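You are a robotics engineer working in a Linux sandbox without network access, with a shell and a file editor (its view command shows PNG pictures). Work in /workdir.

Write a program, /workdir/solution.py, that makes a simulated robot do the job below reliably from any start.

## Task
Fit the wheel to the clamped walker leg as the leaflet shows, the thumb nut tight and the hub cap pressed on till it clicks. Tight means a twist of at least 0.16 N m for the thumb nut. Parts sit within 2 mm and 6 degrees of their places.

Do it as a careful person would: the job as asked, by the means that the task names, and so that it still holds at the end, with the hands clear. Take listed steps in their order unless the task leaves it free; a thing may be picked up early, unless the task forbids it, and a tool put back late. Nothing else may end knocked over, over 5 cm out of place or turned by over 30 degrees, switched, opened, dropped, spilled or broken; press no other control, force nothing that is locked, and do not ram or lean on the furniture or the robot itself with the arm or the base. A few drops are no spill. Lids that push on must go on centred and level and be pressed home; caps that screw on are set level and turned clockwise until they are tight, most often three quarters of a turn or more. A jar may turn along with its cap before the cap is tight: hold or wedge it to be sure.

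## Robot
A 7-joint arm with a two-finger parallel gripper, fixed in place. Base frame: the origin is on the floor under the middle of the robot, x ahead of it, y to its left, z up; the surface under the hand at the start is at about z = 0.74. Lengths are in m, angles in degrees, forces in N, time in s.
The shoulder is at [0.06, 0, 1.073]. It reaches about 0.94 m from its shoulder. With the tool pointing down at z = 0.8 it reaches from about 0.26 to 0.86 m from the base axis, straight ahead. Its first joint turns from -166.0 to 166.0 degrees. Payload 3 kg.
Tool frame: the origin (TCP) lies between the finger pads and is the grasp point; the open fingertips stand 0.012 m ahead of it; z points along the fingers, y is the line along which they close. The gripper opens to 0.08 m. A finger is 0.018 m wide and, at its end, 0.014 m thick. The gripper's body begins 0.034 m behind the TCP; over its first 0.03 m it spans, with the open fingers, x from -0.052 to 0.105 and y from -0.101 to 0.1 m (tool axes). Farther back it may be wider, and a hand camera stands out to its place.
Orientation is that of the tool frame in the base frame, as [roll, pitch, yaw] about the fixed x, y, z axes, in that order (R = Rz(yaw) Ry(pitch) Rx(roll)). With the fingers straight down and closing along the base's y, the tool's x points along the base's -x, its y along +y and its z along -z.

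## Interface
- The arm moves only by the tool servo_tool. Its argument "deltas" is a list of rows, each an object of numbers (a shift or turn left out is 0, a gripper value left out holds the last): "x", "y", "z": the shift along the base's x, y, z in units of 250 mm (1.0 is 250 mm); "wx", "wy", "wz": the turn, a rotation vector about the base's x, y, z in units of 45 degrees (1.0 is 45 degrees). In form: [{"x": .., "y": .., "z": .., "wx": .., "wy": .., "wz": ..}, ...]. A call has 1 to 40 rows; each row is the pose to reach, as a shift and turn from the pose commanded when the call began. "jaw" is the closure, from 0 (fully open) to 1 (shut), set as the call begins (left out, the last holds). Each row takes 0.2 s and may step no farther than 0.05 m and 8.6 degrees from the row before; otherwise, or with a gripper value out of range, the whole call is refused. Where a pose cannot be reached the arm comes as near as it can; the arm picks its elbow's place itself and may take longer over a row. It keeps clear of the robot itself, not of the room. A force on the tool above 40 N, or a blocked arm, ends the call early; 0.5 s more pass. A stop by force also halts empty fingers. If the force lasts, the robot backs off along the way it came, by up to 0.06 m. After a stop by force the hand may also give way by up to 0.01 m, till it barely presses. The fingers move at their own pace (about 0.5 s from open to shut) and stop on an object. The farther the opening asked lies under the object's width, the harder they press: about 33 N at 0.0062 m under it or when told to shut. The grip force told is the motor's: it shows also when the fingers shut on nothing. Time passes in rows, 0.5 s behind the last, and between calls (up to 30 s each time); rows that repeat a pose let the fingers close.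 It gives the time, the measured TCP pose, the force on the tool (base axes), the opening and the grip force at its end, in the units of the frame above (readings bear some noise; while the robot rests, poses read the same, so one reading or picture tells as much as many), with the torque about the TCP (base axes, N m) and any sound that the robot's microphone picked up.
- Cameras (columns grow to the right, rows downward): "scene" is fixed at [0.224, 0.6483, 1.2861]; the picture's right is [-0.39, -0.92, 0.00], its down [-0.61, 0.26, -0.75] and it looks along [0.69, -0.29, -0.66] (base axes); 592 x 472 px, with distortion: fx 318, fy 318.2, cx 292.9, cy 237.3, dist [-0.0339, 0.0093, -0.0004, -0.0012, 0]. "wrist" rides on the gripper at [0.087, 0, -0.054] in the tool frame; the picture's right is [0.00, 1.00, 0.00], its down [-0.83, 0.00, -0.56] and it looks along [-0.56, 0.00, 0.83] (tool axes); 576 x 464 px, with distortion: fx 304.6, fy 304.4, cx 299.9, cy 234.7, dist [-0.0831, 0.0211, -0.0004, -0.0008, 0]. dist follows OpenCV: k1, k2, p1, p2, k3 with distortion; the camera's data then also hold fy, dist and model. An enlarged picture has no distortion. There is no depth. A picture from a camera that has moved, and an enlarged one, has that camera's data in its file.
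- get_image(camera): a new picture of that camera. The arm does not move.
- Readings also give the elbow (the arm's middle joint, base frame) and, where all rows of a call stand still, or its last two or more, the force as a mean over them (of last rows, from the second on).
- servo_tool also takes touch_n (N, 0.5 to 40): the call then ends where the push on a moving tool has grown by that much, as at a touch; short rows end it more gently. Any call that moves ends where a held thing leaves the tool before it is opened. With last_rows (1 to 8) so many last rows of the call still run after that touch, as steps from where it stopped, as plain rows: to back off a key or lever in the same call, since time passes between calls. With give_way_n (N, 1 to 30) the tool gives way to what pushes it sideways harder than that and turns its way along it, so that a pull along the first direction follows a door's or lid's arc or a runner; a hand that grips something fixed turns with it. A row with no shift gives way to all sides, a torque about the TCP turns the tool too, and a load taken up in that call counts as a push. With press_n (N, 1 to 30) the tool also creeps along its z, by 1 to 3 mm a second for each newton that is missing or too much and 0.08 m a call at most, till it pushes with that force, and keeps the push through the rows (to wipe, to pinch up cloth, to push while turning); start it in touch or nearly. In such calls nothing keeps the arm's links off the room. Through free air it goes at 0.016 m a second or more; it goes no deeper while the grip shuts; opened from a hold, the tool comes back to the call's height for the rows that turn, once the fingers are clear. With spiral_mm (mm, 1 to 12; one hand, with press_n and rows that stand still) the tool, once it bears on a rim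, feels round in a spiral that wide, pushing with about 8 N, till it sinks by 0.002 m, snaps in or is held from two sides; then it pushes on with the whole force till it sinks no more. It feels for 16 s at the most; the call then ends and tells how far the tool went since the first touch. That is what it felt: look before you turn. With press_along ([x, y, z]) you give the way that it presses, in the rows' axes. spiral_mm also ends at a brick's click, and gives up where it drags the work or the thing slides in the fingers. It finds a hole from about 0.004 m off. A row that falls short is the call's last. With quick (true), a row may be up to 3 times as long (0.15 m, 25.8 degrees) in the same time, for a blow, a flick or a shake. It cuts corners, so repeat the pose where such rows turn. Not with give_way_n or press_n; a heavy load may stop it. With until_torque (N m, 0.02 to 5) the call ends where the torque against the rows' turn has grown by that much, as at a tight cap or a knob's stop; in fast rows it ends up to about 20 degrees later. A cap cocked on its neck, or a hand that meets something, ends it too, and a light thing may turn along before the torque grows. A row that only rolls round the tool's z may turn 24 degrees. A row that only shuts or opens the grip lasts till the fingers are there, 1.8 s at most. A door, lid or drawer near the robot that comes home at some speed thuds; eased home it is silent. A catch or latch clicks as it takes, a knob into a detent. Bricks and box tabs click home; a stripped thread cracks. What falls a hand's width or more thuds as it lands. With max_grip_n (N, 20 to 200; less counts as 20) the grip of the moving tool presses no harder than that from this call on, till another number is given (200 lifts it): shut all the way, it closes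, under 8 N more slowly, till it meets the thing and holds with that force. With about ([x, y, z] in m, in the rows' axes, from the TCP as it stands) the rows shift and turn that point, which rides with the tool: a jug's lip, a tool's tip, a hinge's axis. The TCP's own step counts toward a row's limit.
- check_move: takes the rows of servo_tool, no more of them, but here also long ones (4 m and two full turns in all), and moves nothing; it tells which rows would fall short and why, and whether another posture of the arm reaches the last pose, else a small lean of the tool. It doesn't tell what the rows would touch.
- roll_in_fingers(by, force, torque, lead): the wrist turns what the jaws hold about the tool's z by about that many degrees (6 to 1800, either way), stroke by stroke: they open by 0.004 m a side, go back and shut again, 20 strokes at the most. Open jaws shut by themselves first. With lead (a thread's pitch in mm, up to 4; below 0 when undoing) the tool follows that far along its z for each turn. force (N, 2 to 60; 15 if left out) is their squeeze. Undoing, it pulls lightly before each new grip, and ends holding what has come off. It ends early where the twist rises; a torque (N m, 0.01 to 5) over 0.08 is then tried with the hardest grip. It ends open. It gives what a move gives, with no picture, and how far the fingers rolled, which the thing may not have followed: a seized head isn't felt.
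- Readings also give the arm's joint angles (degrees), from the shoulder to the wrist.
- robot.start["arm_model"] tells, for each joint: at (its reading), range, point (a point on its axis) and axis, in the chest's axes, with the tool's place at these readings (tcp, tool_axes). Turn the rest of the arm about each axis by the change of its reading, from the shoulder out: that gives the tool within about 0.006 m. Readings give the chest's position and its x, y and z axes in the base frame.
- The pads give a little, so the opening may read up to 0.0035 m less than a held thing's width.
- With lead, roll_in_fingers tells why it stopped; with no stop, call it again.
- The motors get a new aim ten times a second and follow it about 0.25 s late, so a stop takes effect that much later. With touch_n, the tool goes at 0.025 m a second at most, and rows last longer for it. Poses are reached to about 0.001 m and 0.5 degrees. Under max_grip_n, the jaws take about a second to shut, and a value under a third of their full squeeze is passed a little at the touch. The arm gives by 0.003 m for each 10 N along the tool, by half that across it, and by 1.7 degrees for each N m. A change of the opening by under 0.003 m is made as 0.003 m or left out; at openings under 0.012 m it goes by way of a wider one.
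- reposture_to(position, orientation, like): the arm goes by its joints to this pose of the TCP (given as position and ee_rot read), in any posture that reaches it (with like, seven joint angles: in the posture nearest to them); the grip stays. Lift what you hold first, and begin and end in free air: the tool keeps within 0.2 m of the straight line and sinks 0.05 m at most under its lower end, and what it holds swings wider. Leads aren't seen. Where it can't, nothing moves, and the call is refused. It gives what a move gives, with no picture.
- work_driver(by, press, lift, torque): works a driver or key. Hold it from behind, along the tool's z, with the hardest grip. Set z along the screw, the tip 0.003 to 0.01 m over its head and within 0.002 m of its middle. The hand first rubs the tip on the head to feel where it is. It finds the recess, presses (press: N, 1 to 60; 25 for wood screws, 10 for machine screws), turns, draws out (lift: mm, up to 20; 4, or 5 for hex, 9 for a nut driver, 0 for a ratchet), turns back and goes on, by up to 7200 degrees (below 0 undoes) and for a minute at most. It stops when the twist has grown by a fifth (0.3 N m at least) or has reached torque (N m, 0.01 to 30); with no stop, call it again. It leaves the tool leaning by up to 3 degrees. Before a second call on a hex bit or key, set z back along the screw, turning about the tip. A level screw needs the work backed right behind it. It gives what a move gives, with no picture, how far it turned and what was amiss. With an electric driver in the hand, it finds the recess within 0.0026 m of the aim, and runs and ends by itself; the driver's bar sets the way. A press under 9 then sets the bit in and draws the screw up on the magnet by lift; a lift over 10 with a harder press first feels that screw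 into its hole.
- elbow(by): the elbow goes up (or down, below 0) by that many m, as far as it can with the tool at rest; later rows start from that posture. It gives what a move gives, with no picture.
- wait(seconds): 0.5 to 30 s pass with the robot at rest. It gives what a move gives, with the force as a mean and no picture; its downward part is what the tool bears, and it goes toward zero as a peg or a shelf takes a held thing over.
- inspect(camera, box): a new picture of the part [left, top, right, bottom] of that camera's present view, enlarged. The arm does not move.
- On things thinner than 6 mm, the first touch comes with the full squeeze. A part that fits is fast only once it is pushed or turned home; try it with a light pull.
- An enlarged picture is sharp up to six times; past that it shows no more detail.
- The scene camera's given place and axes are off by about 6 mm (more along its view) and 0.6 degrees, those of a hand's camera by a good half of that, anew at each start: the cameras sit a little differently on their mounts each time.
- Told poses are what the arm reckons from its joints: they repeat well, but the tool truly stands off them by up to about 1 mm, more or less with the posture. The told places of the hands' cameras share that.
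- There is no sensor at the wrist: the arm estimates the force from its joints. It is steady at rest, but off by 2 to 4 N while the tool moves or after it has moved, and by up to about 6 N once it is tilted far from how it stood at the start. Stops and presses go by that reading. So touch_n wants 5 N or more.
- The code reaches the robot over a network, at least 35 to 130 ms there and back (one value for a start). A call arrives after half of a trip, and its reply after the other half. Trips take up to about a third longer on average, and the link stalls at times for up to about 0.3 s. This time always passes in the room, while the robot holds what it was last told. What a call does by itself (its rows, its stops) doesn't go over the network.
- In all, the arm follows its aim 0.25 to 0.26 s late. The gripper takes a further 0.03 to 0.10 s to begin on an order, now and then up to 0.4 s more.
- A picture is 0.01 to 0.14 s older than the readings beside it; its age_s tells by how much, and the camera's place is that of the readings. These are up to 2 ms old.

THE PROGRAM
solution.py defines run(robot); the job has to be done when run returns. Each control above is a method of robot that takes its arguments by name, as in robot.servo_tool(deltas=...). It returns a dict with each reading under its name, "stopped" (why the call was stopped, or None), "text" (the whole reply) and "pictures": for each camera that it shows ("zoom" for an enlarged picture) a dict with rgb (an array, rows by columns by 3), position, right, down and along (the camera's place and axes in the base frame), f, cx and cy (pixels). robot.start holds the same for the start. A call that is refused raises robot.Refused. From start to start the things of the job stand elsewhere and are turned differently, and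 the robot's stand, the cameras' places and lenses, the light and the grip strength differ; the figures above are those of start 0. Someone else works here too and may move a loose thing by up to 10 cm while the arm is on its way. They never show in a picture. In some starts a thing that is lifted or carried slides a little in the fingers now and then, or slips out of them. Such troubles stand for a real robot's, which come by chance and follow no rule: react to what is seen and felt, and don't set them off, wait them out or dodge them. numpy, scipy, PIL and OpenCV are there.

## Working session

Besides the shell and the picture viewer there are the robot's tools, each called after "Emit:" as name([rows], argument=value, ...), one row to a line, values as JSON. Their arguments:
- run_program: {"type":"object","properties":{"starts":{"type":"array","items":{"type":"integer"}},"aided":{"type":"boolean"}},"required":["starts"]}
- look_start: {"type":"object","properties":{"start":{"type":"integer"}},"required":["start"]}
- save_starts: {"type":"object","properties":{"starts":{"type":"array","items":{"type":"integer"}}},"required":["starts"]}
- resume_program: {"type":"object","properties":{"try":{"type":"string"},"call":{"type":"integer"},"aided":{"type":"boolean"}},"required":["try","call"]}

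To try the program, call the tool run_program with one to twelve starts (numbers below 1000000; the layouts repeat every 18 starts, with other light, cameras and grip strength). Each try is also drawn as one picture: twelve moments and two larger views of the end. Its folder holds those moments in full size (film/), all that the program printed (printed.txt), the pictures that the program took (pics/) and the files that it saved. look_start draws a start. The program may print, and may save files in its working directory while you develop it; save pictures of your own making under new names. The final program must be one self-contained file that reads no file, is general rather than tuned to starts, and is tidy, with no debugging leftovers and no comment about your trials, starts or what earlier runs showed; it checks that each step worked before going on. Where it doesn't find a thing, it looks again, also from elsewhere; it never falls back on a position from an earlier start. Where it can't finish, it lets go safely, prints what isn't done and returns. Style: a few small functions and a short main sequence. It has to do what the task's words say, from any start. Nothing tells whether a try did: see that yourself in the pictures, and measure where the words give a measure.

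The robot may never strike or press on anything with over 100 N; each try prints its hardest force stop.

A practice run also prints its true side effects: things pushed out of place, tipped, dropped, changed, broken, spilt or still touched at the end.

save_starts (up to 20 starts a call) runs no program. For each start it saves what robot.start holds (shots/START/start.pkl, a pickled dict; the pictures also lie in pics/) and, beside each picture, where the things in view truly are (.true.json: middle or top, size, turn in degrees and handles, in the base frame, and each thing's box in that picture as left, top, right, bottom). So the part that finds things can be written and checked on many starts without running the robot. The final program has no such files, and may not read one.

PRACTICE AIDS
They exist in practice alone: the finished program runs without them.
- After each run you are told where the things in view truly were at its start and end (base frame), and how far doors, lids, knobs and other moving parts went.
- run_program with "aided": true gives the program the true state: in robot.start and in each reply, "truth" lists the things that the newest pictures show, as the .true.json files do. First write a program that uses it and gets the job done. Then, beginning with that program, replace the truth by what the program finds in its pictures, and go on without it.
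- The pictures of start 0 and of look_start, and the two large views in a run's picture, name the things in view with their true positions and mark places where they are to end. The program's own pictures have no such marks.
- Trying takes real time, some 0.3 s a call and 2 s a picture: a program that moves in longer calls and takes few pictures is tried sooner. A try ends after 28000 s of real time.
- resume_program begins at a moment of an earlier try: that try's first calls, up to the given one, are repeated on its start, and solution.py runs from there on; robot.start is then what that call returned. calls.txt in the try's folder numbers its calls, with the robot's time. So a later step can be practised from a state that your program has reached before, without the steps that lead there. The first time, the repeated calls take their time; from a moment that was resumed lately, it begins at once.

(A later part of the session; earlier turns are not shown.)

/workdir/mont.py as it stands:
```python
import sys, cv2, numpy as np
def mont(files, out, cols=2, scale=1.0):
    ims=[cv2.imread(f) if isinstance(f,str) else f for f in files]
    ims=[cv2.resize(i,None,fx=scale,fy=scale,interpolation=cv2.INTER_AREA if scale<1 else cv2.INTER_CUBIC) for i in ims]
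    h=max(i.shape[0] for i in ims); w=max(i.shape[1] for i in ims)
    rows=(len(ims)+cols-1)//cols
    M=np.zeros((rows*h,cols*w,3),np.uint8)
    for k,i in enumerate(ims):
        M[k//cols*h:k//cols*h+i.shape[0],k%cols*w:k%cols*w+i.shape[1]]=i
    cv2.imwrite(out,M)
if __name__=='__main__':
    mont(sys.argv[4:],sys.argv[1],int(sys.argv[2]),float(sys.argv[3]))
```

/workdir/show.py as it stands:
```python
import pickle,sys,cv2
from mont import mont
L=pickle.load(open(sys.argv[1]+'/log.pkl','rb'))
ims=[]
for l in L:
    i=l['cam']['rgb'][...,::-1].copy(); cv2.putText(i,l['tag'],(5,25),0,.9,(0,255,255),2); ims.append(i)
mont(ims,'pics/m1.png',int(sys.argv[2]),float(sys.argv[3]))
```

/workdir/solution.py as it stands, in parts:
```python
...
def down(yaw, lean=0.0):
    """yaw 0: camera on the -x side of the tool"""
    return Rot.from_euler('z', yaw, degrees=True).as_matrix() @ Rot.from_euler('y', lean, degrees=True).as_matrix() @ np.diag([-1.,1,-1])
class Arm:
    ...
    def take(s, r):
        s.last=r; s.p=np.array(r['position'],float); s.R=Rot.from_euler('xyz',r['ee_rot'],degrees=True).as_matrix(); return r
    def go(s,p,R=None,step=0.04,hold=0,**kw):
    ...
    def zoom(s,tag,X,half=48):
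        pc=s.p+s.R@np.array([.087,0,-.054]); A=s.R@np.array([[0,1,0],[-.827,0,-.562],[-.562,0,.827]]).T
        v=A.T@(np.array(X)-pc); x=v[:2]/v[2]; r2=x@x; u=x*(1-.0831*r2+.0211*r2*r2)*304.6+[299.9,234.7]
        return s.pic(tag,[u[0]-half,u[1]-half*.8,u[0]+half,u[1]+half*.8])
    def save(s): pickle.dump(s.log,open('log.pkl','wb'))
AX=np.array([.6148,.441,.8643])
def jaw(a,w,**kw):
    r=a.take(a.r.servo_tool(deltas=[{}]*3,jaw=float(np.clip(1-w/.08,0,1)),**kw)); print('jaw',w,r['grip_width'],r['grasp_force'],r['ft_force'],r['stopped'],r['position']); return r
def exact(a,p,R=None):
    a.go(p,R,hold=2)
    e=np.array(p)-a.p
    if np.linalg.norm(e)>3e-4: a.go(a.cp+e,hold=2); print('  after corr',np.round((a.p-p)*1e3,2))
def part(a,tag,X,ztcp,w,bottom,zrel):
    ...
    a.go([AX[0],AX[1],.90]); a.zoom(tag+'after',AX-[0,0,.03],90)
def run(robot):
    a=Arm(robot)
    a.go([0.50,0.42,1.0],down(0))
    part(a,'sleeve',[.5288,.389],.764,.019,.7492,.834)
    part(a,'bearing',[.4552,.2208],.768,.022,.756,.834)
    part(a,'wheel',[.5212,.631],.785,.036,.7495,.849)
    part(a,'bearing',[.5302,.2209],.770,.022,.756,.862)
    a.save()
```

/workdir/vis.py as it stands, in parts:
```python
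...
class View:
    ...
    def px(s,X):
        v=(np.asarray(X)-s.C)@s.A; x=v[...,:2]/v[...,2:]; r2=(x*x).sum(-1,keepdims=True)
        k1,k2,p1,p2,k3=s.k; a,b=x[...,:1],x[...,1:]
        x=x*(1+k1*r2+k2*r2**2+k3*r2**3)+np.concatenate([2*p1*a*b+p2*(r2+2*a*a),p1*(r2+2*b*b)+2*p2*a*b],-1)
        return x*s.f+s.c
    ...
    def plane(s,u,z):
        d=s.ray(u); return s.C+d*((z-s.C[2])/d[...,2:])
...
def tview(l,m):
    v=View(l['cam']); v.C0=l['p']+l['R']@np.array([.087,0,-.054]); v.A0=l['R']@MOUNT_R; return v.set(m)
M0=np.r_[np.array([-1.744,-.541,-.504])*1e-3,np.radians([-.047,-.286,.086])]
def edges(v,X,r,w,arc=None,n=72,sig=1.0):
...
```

View /workdir/pics/m1.png

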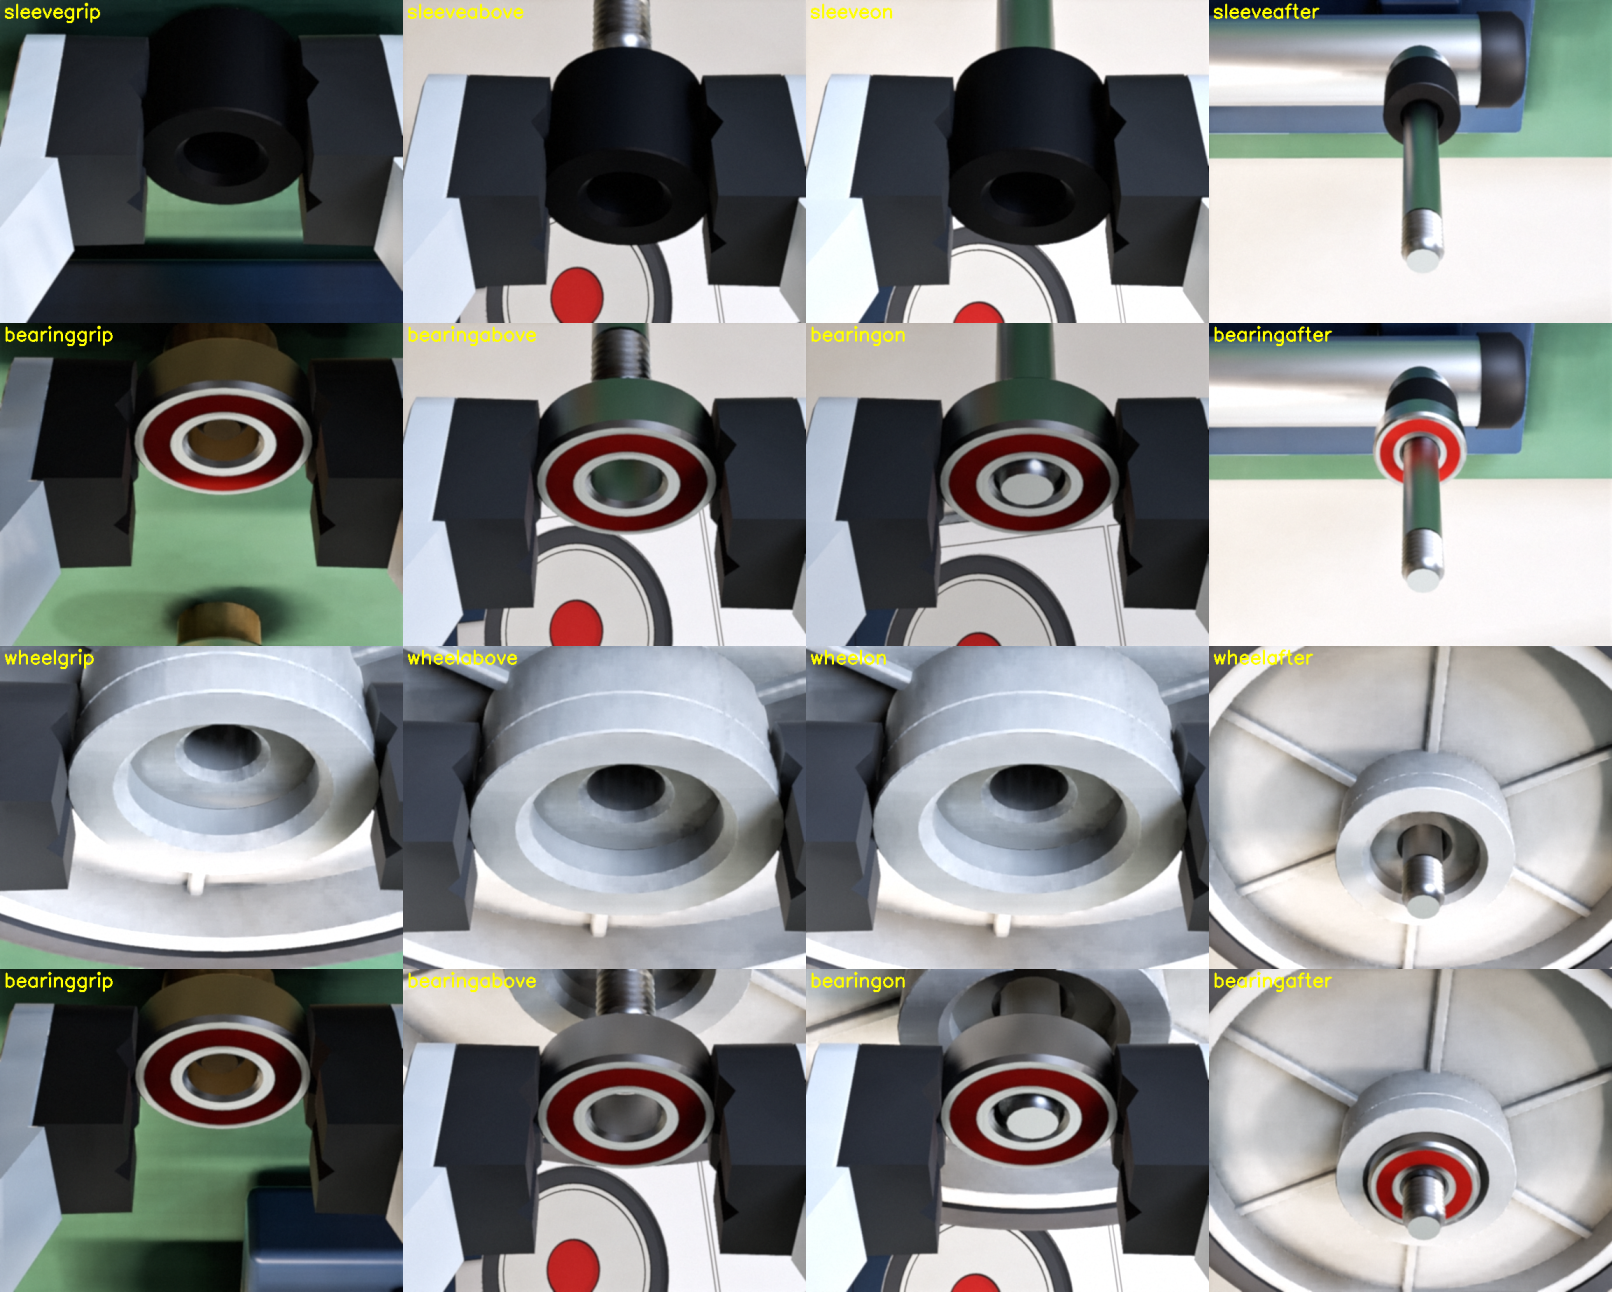

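```bash
cd /workdir; grep -E "^(go|jaw|  after|sound|[a-z ]*click)" runs/005_start0/printed.txt | cut -c1-140 | grep -B3 -A1 -E "^jaw 0\.0"; grep -v -E "^(go|jaw|  after|t:|pos|ee_|ft_|wrist|grip|grasp|joint|elbow|chest|mean)" runs/005_start0/printed.txt; tail -3 runs/005_start0/calls.txt | cut -c1-200; python3 - <<'E'
from vis import *
L=pickle.load(open('runs/005_start0/log.pkl','rb'))
def fit1(v,X,r,ws=(1.5e-3,1e-3,5e-4,3e-4)):
    x=np.array(X)
    for w in ws:
        p=edges(v,x,r,w)
        x=least_squares(lambda x:(np.linalg.norm(v.plane(p,x[2])[:,:2]-x[:2],axis=1)-r)*1e3,x,x_scale=1e-3,loss='cauchy',f_scale=.1).x
    return x*1e3
for i,r,z in ((3,9.47,815),(7,9.43,822),(7,6.27,822),(11,18,851),(11,12.6,851),(15,18,851),(15,9.43,852.5),(15,6.27,852.5)):
    print(L[i]['tag'],r,fit1(tview(L[i],M0),[.6148,.441,z/1e3],r/1e3))
E
```

```text
go [0.6148 0.441  0.8831] err mm [ 0.   0.1 -0.1] deg [-0.  -0.1 -0.1] F [0.8, -1.8, -0.6] w 0.0182 32.7 None
go [0.6148 0.441  0.8711] err mm [-0.1  0.2  0.1] deg [-0.  -0.1 -0.1] F [0.9, -0.7, 0.5] w 0.0182 32.8 None
go [0.6148 0.441  0.834 ] err mm [-0.4  0.1  0.1] deg [-0.  -0.1 -0.1] F [0.5, -0.8, 0.0] w 0.0182 32.9 None
jaw 0.027 0.0272 0.1 [0.5, -0.8, 0.0] None [0.6144, 0.4411, 0.8342]
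go [0.6148 0.441  0.9   ] err mm [-0.1 -0.1 -0.4] deg [-0.  -0.1 -0.1] F [0.1, -1.3, -0.7] w 0.0272 0.2 None
--
  after corr [ 0.2  0.5 -0.9]
go [0.6148 0.4414 0.8683] err mm [ 0.3 -0.2  0.2] deg [-0.  -0.1 -0.1] F [-0.2, -0.5, 1.0] w 0.0211 32.6 None
go [0.6148 0.4414 0.834 ] err mm [ 0.4  0.  31.3] deg [-0.  -0.1 -0.1] F [-0.3, -1.7, 0.8] w 0.0211 33.7 stopped in row 6: the force on the 
jaw 0.03 0.0301 0.0 [0.2, -1.1, 0.1] None [0.6152, 0.4413, 0.8653]
go [0.6148 0.441  0.9   ] err mm [ 0.1 -0.1 -0.1] deg [0. 0. 0.] F [0.2, -0.6, -0.6] w 0.0301 0.0 None
--
  after corr [0.1 0.6 0.3]
go [0.6149 0.4416 0.8918] err mm [-0.2 -0.3 -0.2] deg [ 0.  -0.  -0.1] F [0.6, -0.9, -2.4] w 0.0356 33.2 None
go [0.6149 0.4416 0.849 ] err mm [0.1 0.  4.1] deg [ 0.  -0.  -0.1] F [-0.6, -1.4, 0.5] w 0.0356 33.2 stopped in row 22: the force on the to
jaw 0.044 0.0436 0.1 [-0.3, -1.1, 0.1] None [0.6149, 0.4416, 0.8531]
go [0.6148 0.441  0.9   ] err mm [-0.5 -0.1  0. ] deg [-0.  -0.1 -0. ] F [-0.5, -2.0, -1.7] w 0.0436 0.1 None
--
  after corr [-0.3 -0.1  0.3]
go [0.615  0.4411 0.8703] err mm [-0.2 -0.6 -0.2] deg [-0.  -0.   0.4] F [0.1, -1.8, 0.5] w 0.0208 33.2 None
go [0.615  0.4411 0.862 ] err mm [-0.1 -0.1  1.8] deg [ 0.  -0.1  0.4] F [-0.7, -2.6, 4.1] w 0.0208 32.9 None
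jaw 0.03 0.0301 1.3 [-0.7, -3.0, 4.6] None [0.6152, 0.4409, 0.8639]
go [0.6148 0.441  0.9   ] err mm [-0.4  0.1 -1.2] deg [-0.  -0.   0.4] F [0.8, -2.1, -2.0] w 0.0298 0.0 None
stopped in row 6: the force on the tool changed by as much as was asked; the commanded pose now lies on the row's line, as far along as the tool got
stopped in row 22: the force on the tool changed by as much as was asked; the commanded pose now lies on the row's line, as far along as the tool got
76 100.3 s servo_tool
77 101.1 s servo_tool
78 101.2 s inspect
sleeveafter 9.47 [615.506 441.139 813.648]
bearingafter 9.43 [615.109 440.643 821.082]
bearingafter 6.27 [613.386 440.603 823.702]
wheelafter 18 [614.594 441.402 851.527]
wheelafter 12.6 [614.836 441.339 851.478]
bearingafter 18 [614.876 441.293 850.629]
bearingafter 9.43 [615.338 440.94  852.054]
bearingafter 6.27 [613.668 440.87  854.072]
```

View /workdir/runs/005_start0/film.png

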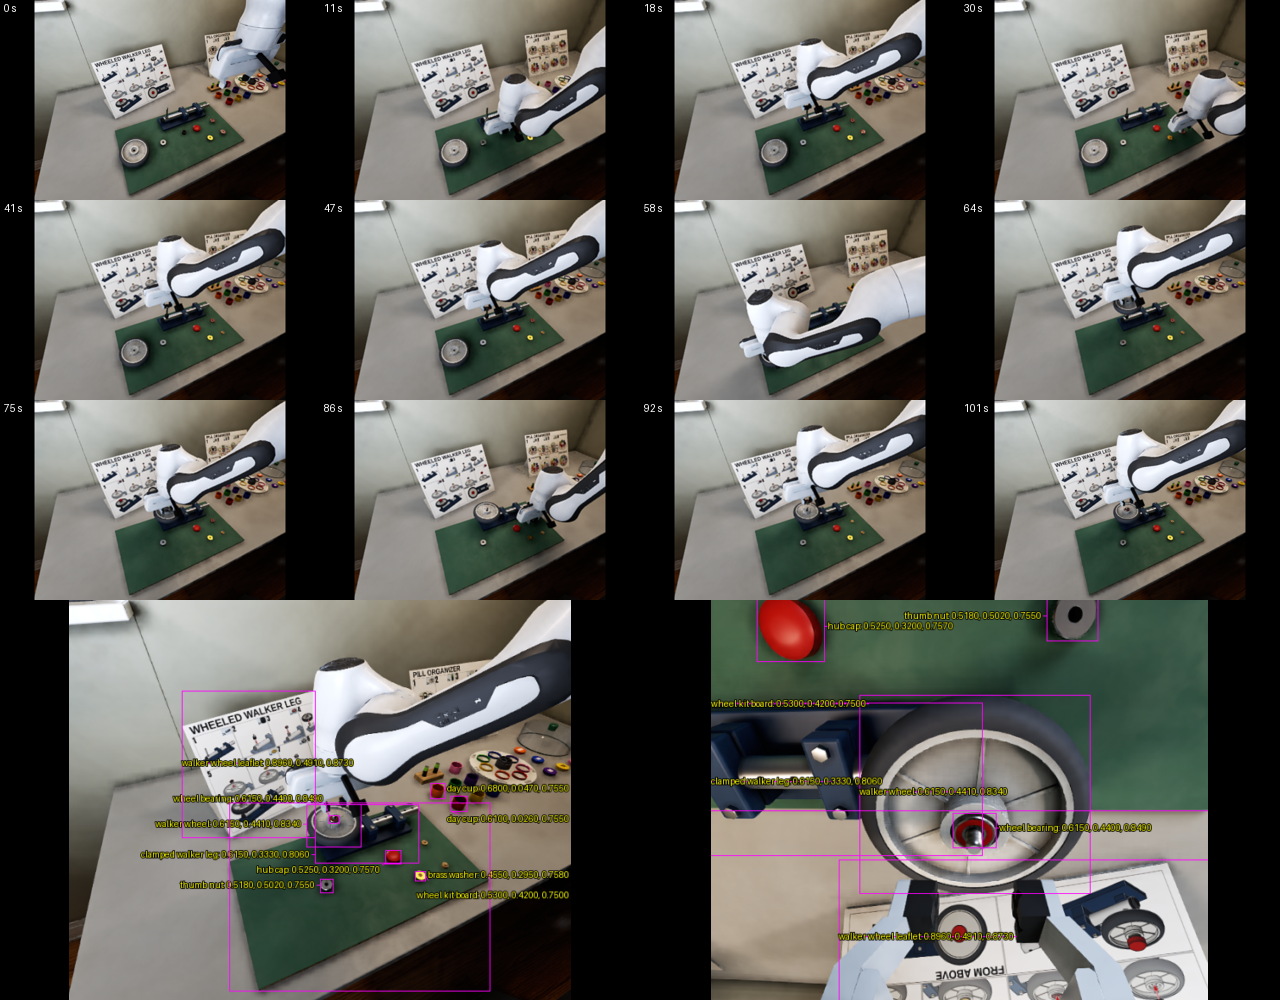

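```bash
cd /workdir; python3 - <<'E'
s=open('solution.py').read()
open('exp_base.py','w').write(s[:s.index('def run(')])
E
cat exp_base.py > solution.py; cat >> solution.py <<'E'
def run(robot):
    a=Arm(robot); a.cR=down(0)
    jaw(a,.012)
    exact(a,[AX[0],AX[1],.880],down(0))
    for z in np.arange(.867,.855,-.0015):
        r=a.go([AX[0],AX[1],z],step=.002,hold=1)
        if r['ft_force'][2]>27: break
    a.go([AX[0],AX[1],.90]); a.zoom('pressed',AX-[0,0,.015],70)
    part(a,'washer',[.4552,.2961],.767,.024,.757,.8655)
    X=[.5179,.503]; ztcp=.764; R=down(0)
    a.go([a.p[0],a.p[1],.91],R); a.go([X[0],X[1],.91],R,jaw=1-(.041)/.08)
    exact(a,[X[0],X[1],ztcp+.025]); exact(a,[X[0],X[1],ztcp]); jaw(a,0); a.zoom('nutgrip',a.p,70)
    a.go([X[0],X[1],.91]); a.go([AX[0],AX[1],.91])
    off=ztcp-.7493
    exact(a,[AX[0],AX[1],AX[2]+off+.004]); a.zoom('above',a.p+[0,0,-.005],70)
    r=a.go([a.cp[0],a.cp[1],AX[2]+off-.012],step=.0005,touch_n=5); print(r['text']); a.zoom('on',a.p+[0,0,-.005],70)
    a.save()
E
```

```text
(no output)
```

Emit:
resume_program(try="005_start0", call=77)

```text
start 0: the program ran to its end; ended at 157 s after 49 calls; force stops 0; side effects: ww nut is still touched; picture: runs/006_start0/film.png
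truly, at the start (base frame, m): spacer sleeve middle [0.529, 0.388, 0.756], turned 49.0 degrees; wheel bearing middle [0.455, 0.22, 0.759], turned -90.0 degrees; walker wheel middle [0.522, 0.63, 0.766], turned -5.0 degrees; wheel bearing middle [0.53, 0.22, 0.759], turned -90.0 degrees; brass washer middle [0.455, 0.295, 0.758], turned -90.0 degrees; thumb nut middle [0.518, 0.502, 0.755], turned 47.0 degrees; hub cap middle [0.525, 0.32, 0.757], turned -90.0 degrees; clamped walker leg middle [0.615, 0.333, 0.806], turned -90.0 degrees; wheel kit board middle [0.53, 0.42, 0.75], turned -90.0 degrees; day cup middle [0.61, 0.026, 0.755], turned -90.0 degrees
truly, at the end (base frame, m): walker wheel middle [0.615, 0.441, 0.834], turned -5.0 degrees; wheel bearing middle [0.615, 0.441, 0.849], turned -91.0 degrees; brass washer middle [0.614, 0.44, 0.854], turned -90.0 degrees; thumb nut middle [0.615, 0.44, 0.87], turned 47.0 degrees; hub cap middle [0.525, 0.32, 0.757], turned -90.0 degrees; clamped walker leg middle [0.615, 0.333, 0.806], turned -90.0 degrees; wheel kit board middle [0.53, 0.42, 0.75], turned -90.0 degrees; walker wheel leaflet middle [0.896, 0.491, 0.873], turned -77.0 degrees; day cup middle [0.68, 0.047, 0.755], turned -90.0 degrees; day cup middle [0.61, 0.026, 0.755], turned -90.0 degrees; timer battery middle [0.76, 0.033, 0.769], turned -90.0 degrees
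-0.96, -2.33, 0.96]
wrist_torque: [0.18, 0.02, 0.05]
grip_width: 0.0318
grasp_force: 0.1
joint angles: [35.3, 41.7, 3.9, 87.9, -3.4, 50.4, 39.9]
elbow: [0.279, 0.1618, 1.2542]
joints allow a turn about the tool's z of: [100.0, -270.0]
chest position: [0.0001, 0.0001, 1.073]
chest axes: [[1.0, 0.0, 0.0], [0.0, 1.0, 0.0], [0.0, 0.0, 1.0]]
go [0.6148 0.441  0.9   ] err mm [-0.1 -0.6  1.2] deg [ 0.  -0.1  0.4] F [0.1, -2.0, -1.2] w 0.0318 0.1 None
go [0.6147 0.4404 0.91  ] err mm [-0.4 -0.2  0.8] deg [0.  0.  0.4] F [1.1, -1.2, -1.3] w 0.0318 0.1 None
go [0.5179 0.503  0.91  ] err mm [ 0.7 -0.9  0.7] deg [ 0.  -0.1  0.2] F [0.8, -2.1, -0.1] w 0.0408 0.0 None
go [0.5179 0.503  0.789 ] err mm [ 0.  -0.4  0.7] deg [-0.   0.1  0.3] F [1.1, -1.8, -1.0] w 0.0408 0.0 None
go [0.5179 0.5034 0.7883] err mm [ 0.4 -0.2  0.7] deg [-0.   0.1  0.3] F [0.8, -2.2, -0.8] w 0.0408 0.0 None
  after corr [0.4 0.2 0. ]
go [0.5179 0.503  0.764 ] err mm [ 0.  -0.5  0.9] deg [-0.   0.1  0.3] F [0.7, -1.2, -0.2] w 0.0408 0.1 None
go [0.5179 0.5035 0.7631] err mm [ 0.2 -0.   0.7] deg [-0.   0.1  0.3] F [0.6, -0.9, 0.0] w 0.0408 0.1 None
  after corr [ 0.2  0.5 -0.2]
jaw 0 0.0256 33.3 [0.5, -1.2, 0.0] None [0.5181, 0.5035, 0.7638]
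go [0.5179 0.503  0.91  ] err mm [ 0.1 -0.9  1. ] deg [-0.   0.1  0.3] F [-0.6, -1.0, -1.5] w 0.0256 33.2 None
go [0.6148 0.441  0.91  ] err mm [ 0.4 -0.5  0.9] deg [0.1 0.1 0.3] F [-0.4, -0.7, -1.1] w 0.0256 32.4 None
go [0.6148 0.441  0.883 ] err mm [0.1 0.  0.5] deg [0.  0.  0.3] F [0.1, -1.0, -1.4] w 0.0256 33.3 None
go [0.6147 0.441  0.8825] err mm [0.2 0.  1.1] deg [0.  0.  0.3] F [0.2, -1.0, -1.3] w 0.0256 33.1 None
  after corr [0.1 0.  0.6]
go [0.6147 0.441  0.867 ] err mm [ 0.4  0.  11.2] deg [-0.   0.1  0.3] F [0.0, -1.0, -1.5] w 0.0256 32.7 stopped in row 11: the force on the tool changed by as much as was asked; the commanded pose now lies on the row's line, as far along as the tool got
t: 157.1
position: [0.6151, 0.441, 0.8782]
ee_rot: [180.0, -0.1, -179.7]
ft_force: [0.0, -1.0, -1.5]
wrist_torque: [0.24, 0.01, 0.02]
grip_width: 0.0256
grasp_force: 32.7
joint angles: [35.2, 40.8, 4.1, 87.6, -3.3, 51.8, 40.0]
elbow: [0.2761, 0.1602, 1.258]
joints allow a turn about the tool's z of: [100.0, -270.0]
chest position: [0.0001, 0.0001, 1.073]
chest axes: [[1.0, 0.0, 0.0], [0.0, 1.0, 0.0], [0.0, 0.0, 1.0]]
stopped in row 11: the force on the tool changed by as much as was asked; the commanded pose now lies on the row's line, as far along as the tool got
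```

```bash
cd /workdir; grep -E "^(go|jaw|  after|sound|[a-z ]*click)" runs/006_start0/printed.txt | cut -c1-140 | head -32; tail -3 runs/006_start0/calls.txt;  python3 show.py runs/006_start0 4 .7
```

```text
jaw 0.012 0.0118 0.0 [0.5, -1.8, -1.8] None [0.6139, 0.4406, 0.8998]
go [0.6148 0.441  0.88  ] err mm [-0.1  0.4  0.7] deg [ 0.  -0.1  0.4] F [-0.1, -2.2, -0.2] w 0.0118 0.0 None
go [0.6149 0.4406 0.8793] err mm [ 0.3 -0.7  1.4] deg [ 0.  -0.1  0.4] F [-0.6, -1.0, -0.4] w 0.0118 0.1 None
  after corr [ 0.4 -1.1  0.7]
go [0.6148 0.441  0.867 ] err mm [ 0.1 -0.3  0.5] deg [ 0.  -0.1  0.4] F [0.7, -1.5, 0.5] w 0.0118 0.1 None
go [0.6148 0.441  0.8655] err mm [-0.1 -0.1  1. ] deg [ 0.  -0.1  0.4] F [0.8, -1.8, 0.5] w 0.0118 0.2 None
go [0.6148 0.441  0.864 ] err mm [ 0.  -0.1  1.6] deg [ 0.  -0.1  0.4] F [0.9, -1.8, 2.5] w 0.0118 0.1 None
go [0.6148 0.441  0.8625] err mm [ 0.  -0.1  3.1] deg [ 0.  -0.1  0.4] F [0.2, -2.3, 4.7] w 0.0118 0.1 None
go [0.6148 0.441  0.861 ] err mm [0.1 0.  4.6] deg [ 0.  -0.1  0.4] F [-0.9, -3.2, 8.2] w 0.0118 0.1 None
go [0.6148 0.441  0.8595] err mm [0.2 0.  6.1] deg [ 0.  -0.2  0.4] F [-1.6, -3.8, 10.0] w 0.0119 0.1 None
go [0.6148 0.441  0.858 ] err mm [0.2 0.  7.6] deg [ 0.1 -0.2  0.4] F [-3.1, -4.9, 13.4] w 0.0119 0.1 None
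go [0.6148 0.441  0.8565] err mm [0.2 0.  9.1] deg [ 0.1 -0.2  0.4] F [-3.8, -5.4, 15.2] w 0.0119 0.1 None
go [0.6148 0.441  0.855 ] err mm [ 0.3  0.  10.6] deg [ 0.1 -0.2  0.4] F [-5.1, -6.6, 18.7] w 0.0119 0.1 None
go [0.6148 0.441  0.9   ] err mm [ 0.  -0.1  0.6] deg [ 0.  -0.1  0.4] F [0.2, -1.3, -2.8] w 0.0118 0.1 None
go [0.6148 0.4409 0.91  ] err mm [ 0.1 -0.2  1. ] deg [ 0.  -0.1  0.4] F [0.9, -1.5, -1.6] w 0.0118 0.0 None
go [0.4552 0.2961 0.91  ] err mm [ 0.  -0.4  1.1] deg [ 0.1 -0.1  0.4] F [0.1, -0.8, -0.2] w 0.0378 0.0 None
go [0.4552 0.2961 0.792 ] err mm [-0.1  0.1  0.8] deg [ 0.  -0.1  0.4] F [0.9, -1.4, -0.8] w 0.0378 0.0 None
go [0.4553 0.296  0.7912] err mm [-0.2  0.1  0.6] deg [ 0.  -0.1  0.4] F [0.7, -1.1, -0.7] w 0.0378 0.0 None
  after corr [-0.1  0.  -0.2]
go [0.4552 0.2961 0.767 ] err mm [0.1 0.1 0.6] deg [ 0.  -0.1  0.4] F [0.9, -0.5, -0.8] w 0.0378 0.0 None
go [0.4551 0.296  0.7664] err mm [0.2 0.2 1.3] deg [ 0.  -0.1  0.4] F [0.8, -0.5, -0.9] w 0.0378 0.1 None
  after corr [0.1 0.1 0.7]
jaw 0 0.0228 33.2 [0.9, -0.4, -0.8] None [0.4553, 0.2962, 0.7677]
go [0.4552 0.2961 0.777 ] err mm [0.3 0.4 0.8] deg [ 0.  -0.1  0.4] F [0.5, -0.6, -2.7] w 0.0228 33.5 None
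go [0.4552 0.2961 0.91  ] err mm [-0.6 -0.1  0.9] deg [-0.1 -0.   0.4] F [-0.3, -1.7, -1.8] w 0.0228 33.3 None
go [0.6148 0.441  0.91  ] err mm [0.3 0.  0.8] deg [0.  0.  0.4] F [-0.6, -2.3, -0.6] w 0.0228 32.7 None
go [0.6148 0.441  0.8783] err mm [0.2 0.3 0.4] deg [ 0.  -0.1  0.4] F [-0.7, -1.9, -0.3] w 0.0228 33.0 None
go [0.6146 0.4407 0.8779] err mm [0.1 0.1 0.6] deg [ 0.  -0.1  0.4] F [-0.9, -1.8, -0.1] w 0.0228 33.0 None
  after corr [-0.1 -0.2  0.2]
go [0.6146 0.4407 0.8663] err mm [ 0.3 -0.2  0.6] deg [ 0.  -0.1  0.4] F [-1.1, -2.3, 1.0] w 0.0228 33.0 None
go [0.6146 0.4407 0.8655] err mm [0.3 0.1 0.5] deg [ 0.  -0.1  0.4] F [-0.8, -2.2, 0.8] w 0.0228 33.1 None
jaw 0.032 0.0318 0.1 [-1.0, -2.3, 1.0] None [0.6148, 0.4407, 0.866]
124 154.2 s inspect
125 157.1 s servo_tool
126 157.2 s inspect
```

View /workdir/pics/m1.png

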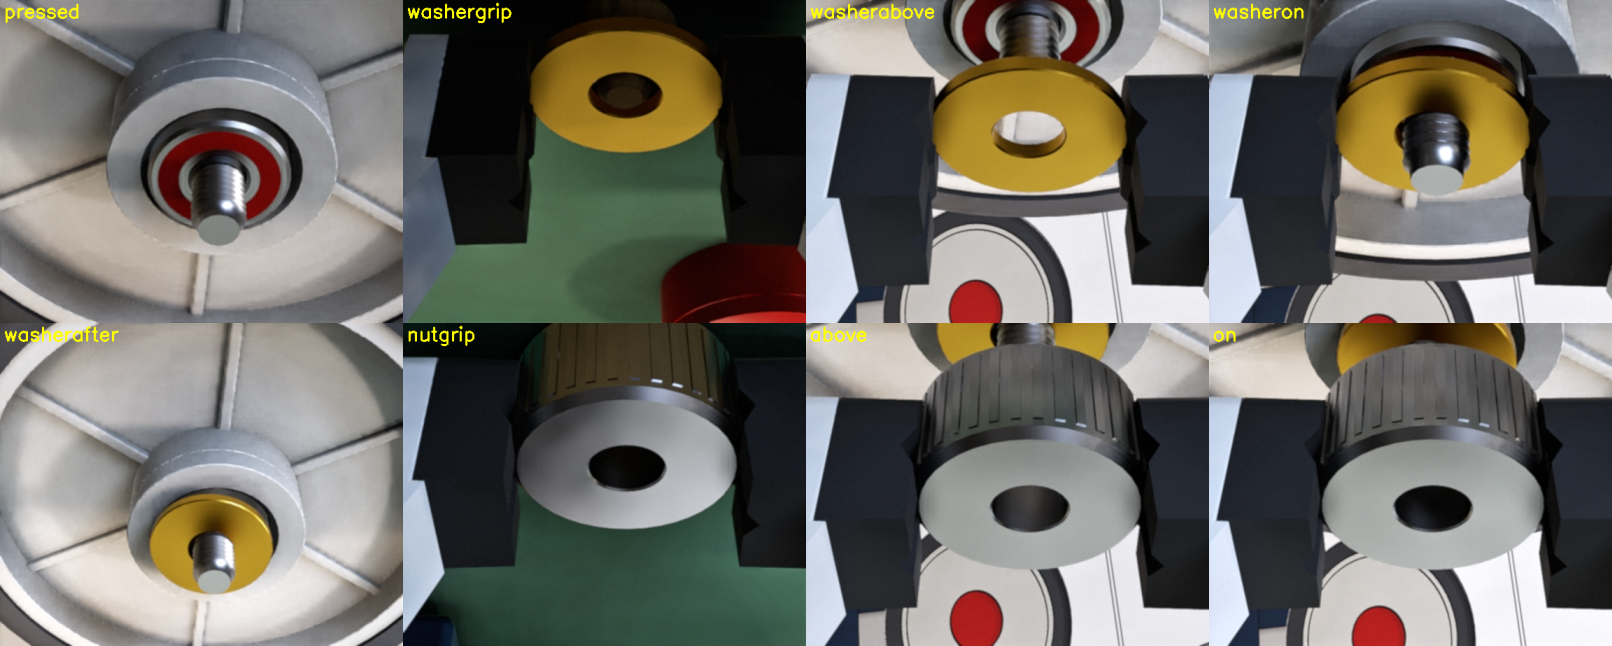

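```bash
cd /workdir; python3 - <<'E'
from vis import *
L=pickle.load(open('runs/004_start0/log.pkl','rb'));L3=pickle.load(open('runs/003_start0/log.pkl','rb'))
V=[tview(l,M0) for l in L3+L if l['tag']=='wheel' and 'dist' not in l['cam']]
X=np.array([.52124,.63088,.7837])
# edge strength over (r,dz) on the far arc
for v in (V[0],V[1],V[4]):
    im=cv2.GaussianBlur(v.rgb.astype(np.float32).mean(2),(0,0),1)
    d=(v.C-X)*[1,1,0]; a0=np.arctan2(-d[1],-d[0]); t=a0+np.linspace(-1,1,40); e=np.c_[np.cos(t),np.sin(t),0*t]
    for r in (11.2,):
        dz=np.arange(0,9,.1); q=v.px(X+e[None]*r/1e3-dz[:,None,None]*[0,0,1e-3])
        pr=ndi.map_coordinates(im,[q[...,1],q[...,0]],order=1).mean(1); g=np.abs(np.gradient(pr))
        print([(round(dz[i],1),round(float(g[i]),1)) for i in range(1,len(g)-1) if g[i]>g[i-1] and g[i]>g[i+1] and g[i]>1])
E
cat exp_base.py > solution.py; cat >> solution.py <<'E'
def brief(r): print({k:v for k,v in r.items() if k not in('text','pictures','elbow','chest position','chest axes','joint angles')}, r['text'].split('chest axes')[-1].split('\n',1)[-1])
def run(robot):
    a=Arm(robot); a.cR=down(0)
    r=a.take(robot.servo_tool(deltas=[{}]*8,press_n=5)); brief(r)
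    for i in range(6):
        r=a.take(robot.roll_in_fingers(by=720,force=15,torque=0.22,lead=1.25)); brief(r); a.zoom('roll',a.p+[0,0,-.005],70)
        if 'twist' in r['text'] or 'tight' in r['text']: break
    a.save()
E
```

```text
[(np.float64(1.1), 11.3), (np.float64(5.4), 3.5)]
[(np.float64(1.2), 11.6), (np.float64(4.5), 1.4), (np.float64(5.2), 3.2), (np.float64(7.2), 2.6), (np.float64(8.7), 1.9)]
[(np.float64(1.2), 15.1), (np.float64(4.6), 1.5), (np.float64(5.2), 5.8)]
```

Emit:
resume_program(try="006_start0", call=125)

```text
start 0: the program ran to its end; ended at 314 s after 7 calls; force stops 0; side effects: none; picture: runs/007_start0/film.png
truly, at the start (base frame, m): spacer sleeve middle [0.529, 0.388, 0.756], turned 49.0 degrees; wheel bearing middle [0.455, 0.22, 0.759], turned -90.0 degrees; walker wheel middle [0.522, 0.63, 0.766], turned -5.0 degrees; wheel bearing middle [0.53, 0.22, 0.759], turned -90.0 degrees; brass washer middle [0.455, 0.295, 0.758], turned -90.0 degrees; thumb nut middle [0.518, 0.502, 0.755], turned 47.0 degrees; hub cap middle [0.525, 0.32, 0.757], turned -90.0 degrees; clamped walker leg middle [0.615, 0.333, 0.806], turned -90.0 degrees; wheel kit board middle [0.53, 0.42, 0.75], turned -90.0 degrees; day cup middle [0.61, 0.026, 0.755], turned -90.0 degrees
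truly, at the end (base frame, m): walker wheel middle [0.615, 0.441, 0.834], turned -5.0 degrees; wheel bearing middle [0.615, 0.441, 0.849], turned -91.0 degrees; brass washer middle [0.614, 0.44, 0.854], turned -90.0 degrees; thumb nut middle [0.614, 0.44, 0.862], turned 48.0 degrees; hub cap middle [0.525, 0.32, 0.757], turned -90.0 degrees; clamped walker leg middle [0.615, 0.333, 0.806], turned -90.0 degrees; wheel kit board middle [0.53, 0.42, 0.75], turned -90.0 degrees; walker wheel leaflet middle [0.896, 0.491, 0.873], turned -77.0 degrees; day cup middle [0.68, 0.047, 0.755], turned -90.0 degrees; day cup middle [0.61, 0.026, 0.755], turned -90.0 degrees
{'stopped': None, 't': 159.3, 'position': [0.615, 0.441, 0.8782], 'ee_rot': [-180.0, 0.0, -179.7], 'ft_force': [-1.9, -2.5, 4.9], 'mean force': [-1.7, -2.41, 4.5], 'wrist_torque': [0.16, 0.05, 0.02], 'grip_width': 0.0256, 'grasp_force': 33.1, "joints allow a turn about the tool's z of": [100.0, -270.0]} : [[1.0, 0.0, 0.0002], [0.0, 1.0, 0.0001], [-0.0002, -0.0001, 1.0]]
{'stopped': None, 't': 207.5, 'position': [0.6146, 0.441, 0.876], 'ee_rot': [179.6, -0.6, 179.5], 'ft_force': [-0.8, -1.8, -1.1], 'mean force': [-0.85, -1.79, -1.38], 'wrist_torque': [0.21, -0.07, -0.08], 'grip_width': 0.0407, 'grasp_force': 0.1, 'fingers rolled': 720.0, 'strokes': 5} fingers rolled: 720.0
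strokes: 5
{'stopped': None, 't': 257.1, 'position': [0.6147, 0.441, 0.8728], 'ee_rot': [178.7, -0.3, 179.5], 'ft_force': [0.1, -0.8, 0.3], 'mean force': [0.06, -0.9, 0.24], 'wrist_torque': [0.12, 0.07, -0.11], 'grip_width': 0.0407, 'grasp_force': 0.1, 'fingers rolled': 720.0, 'strokes': 5} fingers rolled: 720.0
strokes: 5
{'stopped': 'the twist at the wrist rose to the torque asked for', 't': 313.9, 'position': [0.6149, 0.4414, 0.8697], 'ee_rot': [178.9, 0.7, -116.9], 'ft_force': [0.4, -2.3, -1.5], 'mean force': [0.34, -2.2, -1.58], 'wrist_torque': [0.24, 0.1, -0.03], 'grip_width': 0.0408, 'grasp_force': 0.0, 'fingers rolled': 673.0, 'strokes': 6} fingers rolled: 673.0
strokes: 6
stopped: the twist at the wrist rose to the torque asked for
```

```bash
cd /workdir; tail -3 runs/007_start0/calls.txt;  python3 show.py runs/007_start0 4 .7
cat exp_base.py > solution.py; cat >> solution.py <<'E'
def brief(r): print({k:v for k,v in r.items() if k not in('text','pictures','elbow','chest position','chest axes','joint angles')}, r['text'].split('chest axes')[-1].split('\n',1)[-1])
def run(robot):
    a=Arm(robot); y=robot.start['ee_rot'][2]+180
    a.go([AX[0],AX[1],.8697],down(y),hold=2)
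    jaw(a,0); brief(a.last)
    for k in range(1,9):
        r=a.go([AX[0],AX[1],.8697],down(y-k*.7),hold=2); print(r['wrist_torque'],r['ee_rot'])
        if abs(r['wrist_torque'][2])>.3: break
    a.go([AX[0],AX[1],.8697],down(y),hold=2); brief(a.last)
    jaw(a,.04)
    a.go([AX[0],AX[1],.91]);a.go([AX[0],AX[1],.91],down(0),hold=2); a.zoom('nut',AX,70)
    X=[.5253,.3212]; ztcp=.765; R=down(0)
    a.go([X[0],X[1],.91],R,jaw=1-(.05)/.08)
    exact(a,[X[0],X[1],ztcp+.025]); exact(a,[X[0],X[1],ztcp]); jaw(a,0); a.zoom('capgrip',a.p,80)
    a.go([X[0],X[1],.91]); a.go([AX[0],AX[1],.91])
    off=ztcp-.7493
    exact(a,[AX[0],AX[1],.868+off+.004]); a.zoom('above',a.p+[0,0,-.005],80)
    z=a.cp[2]
    for k in range(1,18):
        r=a.go([a.cp[0],a.cp[1],z-k*.002],step=.001,hold=1); print(r['text'].split('chest axes')[-1].split('\n',1)[1:], r['position'])
        if r['ft_force'][2]>27: break
    a.zoom('on',a.p+[0,0,-.005],80)
    a.go(a.p); jaw(a,.05); a.go([AX[0],AX[1],.92]); a.zoom('cap',AX,70)
    a.save()
E
```

```text
130 257.2 s inspect
131 313.9 s roll_in_fingers
132 314.0 s inspect
```

View /workdir/pics/m1.png

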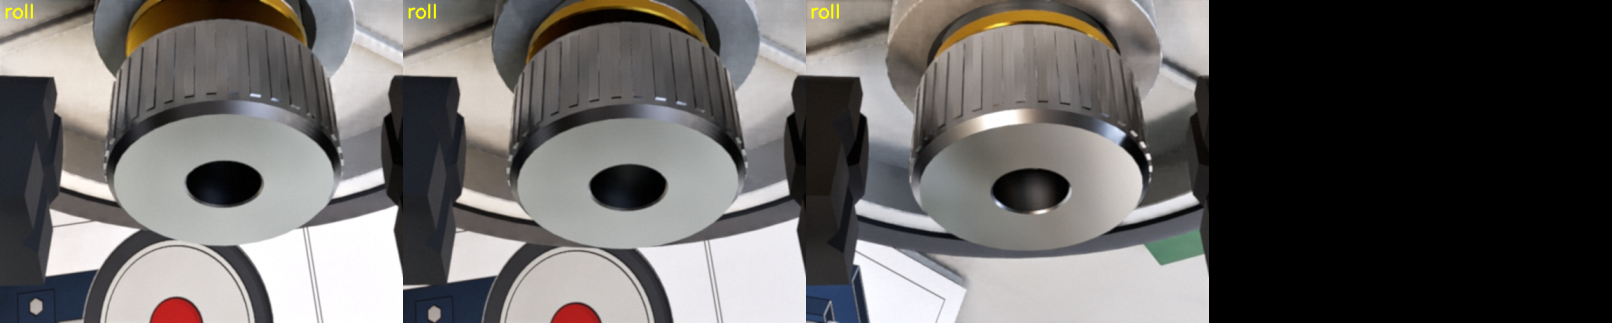

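Emit:
resume_program(try="007_start0", call=131)

```text
start 0: the program ran to its end; ended at 359 s after 37 calls; force stops 0; side effects: none; picture: runs/008_start0/film.png
truly, at the start (base frame, m): spacer sleeve middle [0.529, 0.388, 0.756], turned 49.0 degrees; wheel bearing middle [0.455, 0.22, 0.759], turned -90.0 degrees; walker wheel middle [0.522, 0.63, 0.766], turned -5.0 degrees; wheel bearing middle [0.53, 0.22, 0.759], turned -90.0 degrees; brass washer middle [0.455, 0.295, 0.758], turned -90.0 degrees; thumb nut middle [0.518, 0.502, 0.755], turned 47.0 degrees; hub cap middle [0.525, 0.32, 0.757], turned -90.0 degrees; clamped walker leg middle [0.615, 0.333, 0.806], turned -90.0 degrees; wheel kit board middle [0.53, 0.42, 0.75], turned -90.0 degrees; day cup middle [0.61, 0.026, 0.755], turned -90.0 degrees
truly, at the end (base frame, m): walker wheel middle [0.615, 0.441, 0.834], turned -5.0 degrees; hub cap middle [0.615, 0.441, 0.868], turned -89.0 degrees; clamped walker leg middle [0.615, 0.333, 0.806], turned -90.0 degrees; wheel kit board middle [0.53, 0.42, 0.75], turned -90.0 degrees; walker wheel leaflet middle [0.896, 0.491, 0.873], turned -77.0 degrees; day cup middle [0.68, 0.047, 0.755], turned -90.0 degrees; day cup middle [0.61, 0.026, 0.755], turned -90.0 degrees
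0.91  ] err mm [-0.5  0.3 -0.4] deg [ 0.1 -0.1  0. ] F [0.3, -0.3, -0.8] w 0.034 32.7 None
go [0.6148 0.441  0.91  ] err mm [0.4 0.3 0.6] deg [ 0.2 -0.1  0. ] F [-0.9, -2.2, -0.5] w 0.034 32.7 None
go [0.6148 0.441  0.8877] err mm [0.2 0.1 0.1] deg [ 0.2 -0.1  0. ] F [-0.3, -2.2, -1.0] w 0.034 32.8 None
go [0.6148 0.441  0.8857] err mm [0.1 0.3 0.1] deg [ 0.2 -0.1  0. ] F [-0.1, -2.0, -0.2] w 0.034 32.6 None
[] [0.6149, 0.4413, 0.8858]
go [0.6148 0.441  0.8837] err mm [0.3 0.1 0. ] deg [ 0.2 -0.1  0. ] F [-0.3, -1.8, 0.1] w 0.034 33.2 None
[] [0.6151, 0.4411, 0.8837]
go [0.6148 0.441  0.8817] err mm [ 0.1  0.1 -0.2] deg [ 0.2 -0.1  0. ] F [-0.6, -1.9, 0.4] w 0.034 33.0 None
[] [0.6149, 0.4411, 0.8815]
go [0.6148 0.441  0.8797] err mm [ 0.  -0.2 -0.1] deg [ 0.2 -0.1  0. ] F [-0.2, -1.6, 0.2] w 0.034 33.2 None
[] [0.6148, 0.4408, 0.8796]
go [0.6148 0.441  0.8777] err mm [ 0.   0.2 -0.3] deg [ 0.2 -0.1  0. ] F [-0.1, -1.6, 0.5] w 0.034 32.5 None
[] [0.6148, 0.4412, 0.8774]
go [0.6148 0.441  0.8757] err mm [0.  0.3 1.3] deg [ 0.2 -0.1  0. ] F [-0.2, -1.8, 2.7] w 0.034 33.5 None
[] [0.6148, 0.4413, 0.877]
go [0.6148 0.441  0.8737] err mm [0.1 0.4 3.2] deg [ 0.3 -0.2  0. ] F [-1.2, -2.6, 6.5] w 0.034 33.2 None
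[] [0.6149, 0.4414, 0.8769]
go [0.6148 0.441  0.8717] err mm [0.  0.4 5.1] deg [ 0.3 -0.2  0. ] F [-2.4, -3.7, 10.0] w 0.034 33.3 None
[] [0.6148, 0.4414, 0.8768]
go [0.6148 0.441  0.8697] err mm [-0.4  0.   6.1] deg [ 0.2 -0.2  0. ] F [-3.0, -4.6, 11.8] w 0.034 33.2 None
['heard: snap'] [0.6144, 0.441, 0.8758]
go [0.6148 0.441  0.8677] err mm [-0.4  0.   8.1] deg [ 0.3 -0.2  0. ] F [-4.1, -5.4, 15.4] w 0.034 32.7 None
[] [0.6144, 0.441, 0.8758]
go [0.6148 0.441  0.8657] err mm [-0.3  0.1 10.1] deg [ 0.3 -0.3  0. ] F [-5.7, -7.0, 19.6] w 0.034 33.1 None
[] [0.6145, 0.4411, 0.8758]
go [0.6148 0.441  0.8637] err mm [-0.3  0.1 12.1] deg [ 0.3 -0.3 -0.1] F [-6.7, -7.6, 22.3] w 0.034 33.0 None
[] [0.6145, 0.4411, 0.8758]
go [0.6148 0.441  0.8617] err mm [-0.2  0.1 14.1] deg [ 0.3 -0.4 -0.1] F [-7.9, -8.6, 25.7] w 0.034 33.1 None
[] [0.6146, 0.4411, 0.8758]
go [0.6148 0.441  0.8597] err mm [-0.1  0.2 16.1] deg [ 0.3 -0.5 -0.1] F [-9.4, -9.6, 29.3] w 0.034 32.5 None
[] [0.6147, 0.4412, 0.8758]
go [0.6147 0.4412 0.8758] err mm [0.1 0.  0.1] deg [ 0.2 -0.2 -0.1] F [0.5, -1.7, 1.6] w 0.034 33.2 None
jaw 0.05 0.05 0.1 [0.2, -1.8, 0.5] None [0.6148, 0.4412, 0.8758]
go [0.6148 0.441  0.92  ] err mm [0.2 0.  0.2] deg [ 0.2 -0.3 -0.1] F [0.4, -1.2, -2.2] w 0.05 0.1 None
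```

```bash
cd /workdir; head -24 runs/008_start0/printed.txt | cut -c1-330;  python3 show.py runs/008_start0 5 .65
```

```text
go [0.6148 0.441  0.8697] err mm [0.2 0.3 0.5] deg [0.09 0.18 0.  ] F [0.1, -1.5, -0.9] w 0.0408 0.0 None
jaw 0 0.0256 33.1 [-0.9, -1.3, -0.8] None [0.6147, 0.4414, 0.8703]
{'stopped': None, 't': 316.6, 'position': [0.6147, 0.4414, 0.8703], 'ee_rot': [179.8, 0.0, -116.9], 'ft_force': [-0.9, -1.3, -0.8], 'mean force': [-0.6, -1.43, -0.8], 'wrist_torque': [0.2, -0.1, 0.07], 'grip_width': 0.0256, 'grasp_force': 33.1, "joints allow a turn about the tool's z of": [160.0, -210.0]} : [[1.0, 0.0, 0.0], [0.
go [0.6148 0.441  0.8697] err mm [-0.1  0.4  0.6] deg [0.09 0.18 0.6 ] F [-0.1, -1.5, -1.0] w 0.0256 33.1 None
[0.2, -0.12, 0.31] [179.8, 0.0, -117.0]
go [0.6148 0.441  0.8697] err mm [-0.1  0.4  0.6] deg [ 0.09  0.18 -0.1 ] F [0.1, -1.5, -1.0] w 0.0256 32.6 None
{'stopped': None, 't': 319.1, 'position': [0.6147, 0.4414, 0.8703], 'ee_rot': [179.8, 0.0, -117.0], 'ft_force': [0.1, -1.5, -1.0], 'mean force': [0.06, -1.54, -0.99], 'wrist_torque': [0.21, -0.1, 0.09], 'grip_width': 0.0256, 'grasp_force': 32.6, "joints allow a turn about the tool's z of": [160.0, -210.0]} : [[1.0, 0.0, 0.0], [0
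jaw 0.04 0.0396 0.1 [0.1, -1.5, -1.0] None [0.6147, 0.4414, 0.8702]
go [0.6148 0.441  0.91  ] err mm [-0.3  0.3  0.2] deg [ 0.09  0.18 -0.1 ] F [0.5, -1.2, -2.1] w 0.0396 0.1 None
go [0.6148 0.441  0.91  ] err mm [ 0.2 -0.1 -0.3] deg [ 0.3 -0.3  0. ] F [-0.5, -0.6, -0.8] w 0.0396 0.1 None
go [0.5253 0.3212 0.91  ] err mm [-0.5 -0.1  0. ] deg [ 0.5 -0.5  0.1] F [0.1, -0.8, 0.1] w 0.0496 0.0 None
go [0.5253 0.3212 0.79  ] err mm [0.  0.1 0.4] deg [ 0.2 -0.1  0. ] F [-0.8, -1.3, -1.1] w 0.0496 0.1 None
go [0.5253 0.3211 0.7896] err mm [-0.1 -0.1 -0.1] deg [ 0.2 -0.1  0. ] F [-0.9, -1.2, -0.7] w 0.0496 0.0 None
  after corr [-0.1 -0.2 -0.5]
go [0.5253 0.3212 0.765 ] err mm [ 0.  -0.2 -0.1] deg [ 0.2 -0.1  0. ] F [-0.3, -1.3, -0.2] w 0.0496 0.1 None
jaw 0 0.034 33.2 [-0.4, -1.3, -0.2] None [0.5254, 0.3209, 0.765]
go [0.5253 0.3212 0.91  ] err mm [-0.5  0.3 -0.4] deg [ 0.1 -0.1  0. ] F [0.3, -0.3, -0.8] w 0.034 32.7 None
go [0.6148 0.441  0.91  ] err mm [0.4 0.3 0.6] deg [ 0.2 -0.1  0. ] F [-0.9, -2.2, -0.5] w 0.034 32.7 None
go [0.6148 0.441  0.8877] err mm [0.2 0.1 0.1] deg [ 0.2 -0.1  0. ] F [-0.3, -2.2, -1.0] w 0.034 32.8 None
go [0.6148 0.441  0.8857] err mm [0.1 0.3 0.1] deg [ 0.2 -0.1  0. ] F [-0.1, -2.0, -0.2] w 0.034 32.6 None
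[] [0.6149, 0.4413, 0.8858]
go [0.6148 0.441  0.8837] err mm [0.3 0.1 0. ] deg [ 0.2 -0.1  0. ] F [-0.3, -1.8, 0.1] w 0.034 33.2 None
[] [0.6151, 0.4411, 0.8837]
go [0.6148 0.441  0.8817] err mm [ 0.1  0.1 -0.2] deg [ 0.2 -0.1  0. ] F [-0.6, -1.9, 0.4] w 0.034 33.0 None
```

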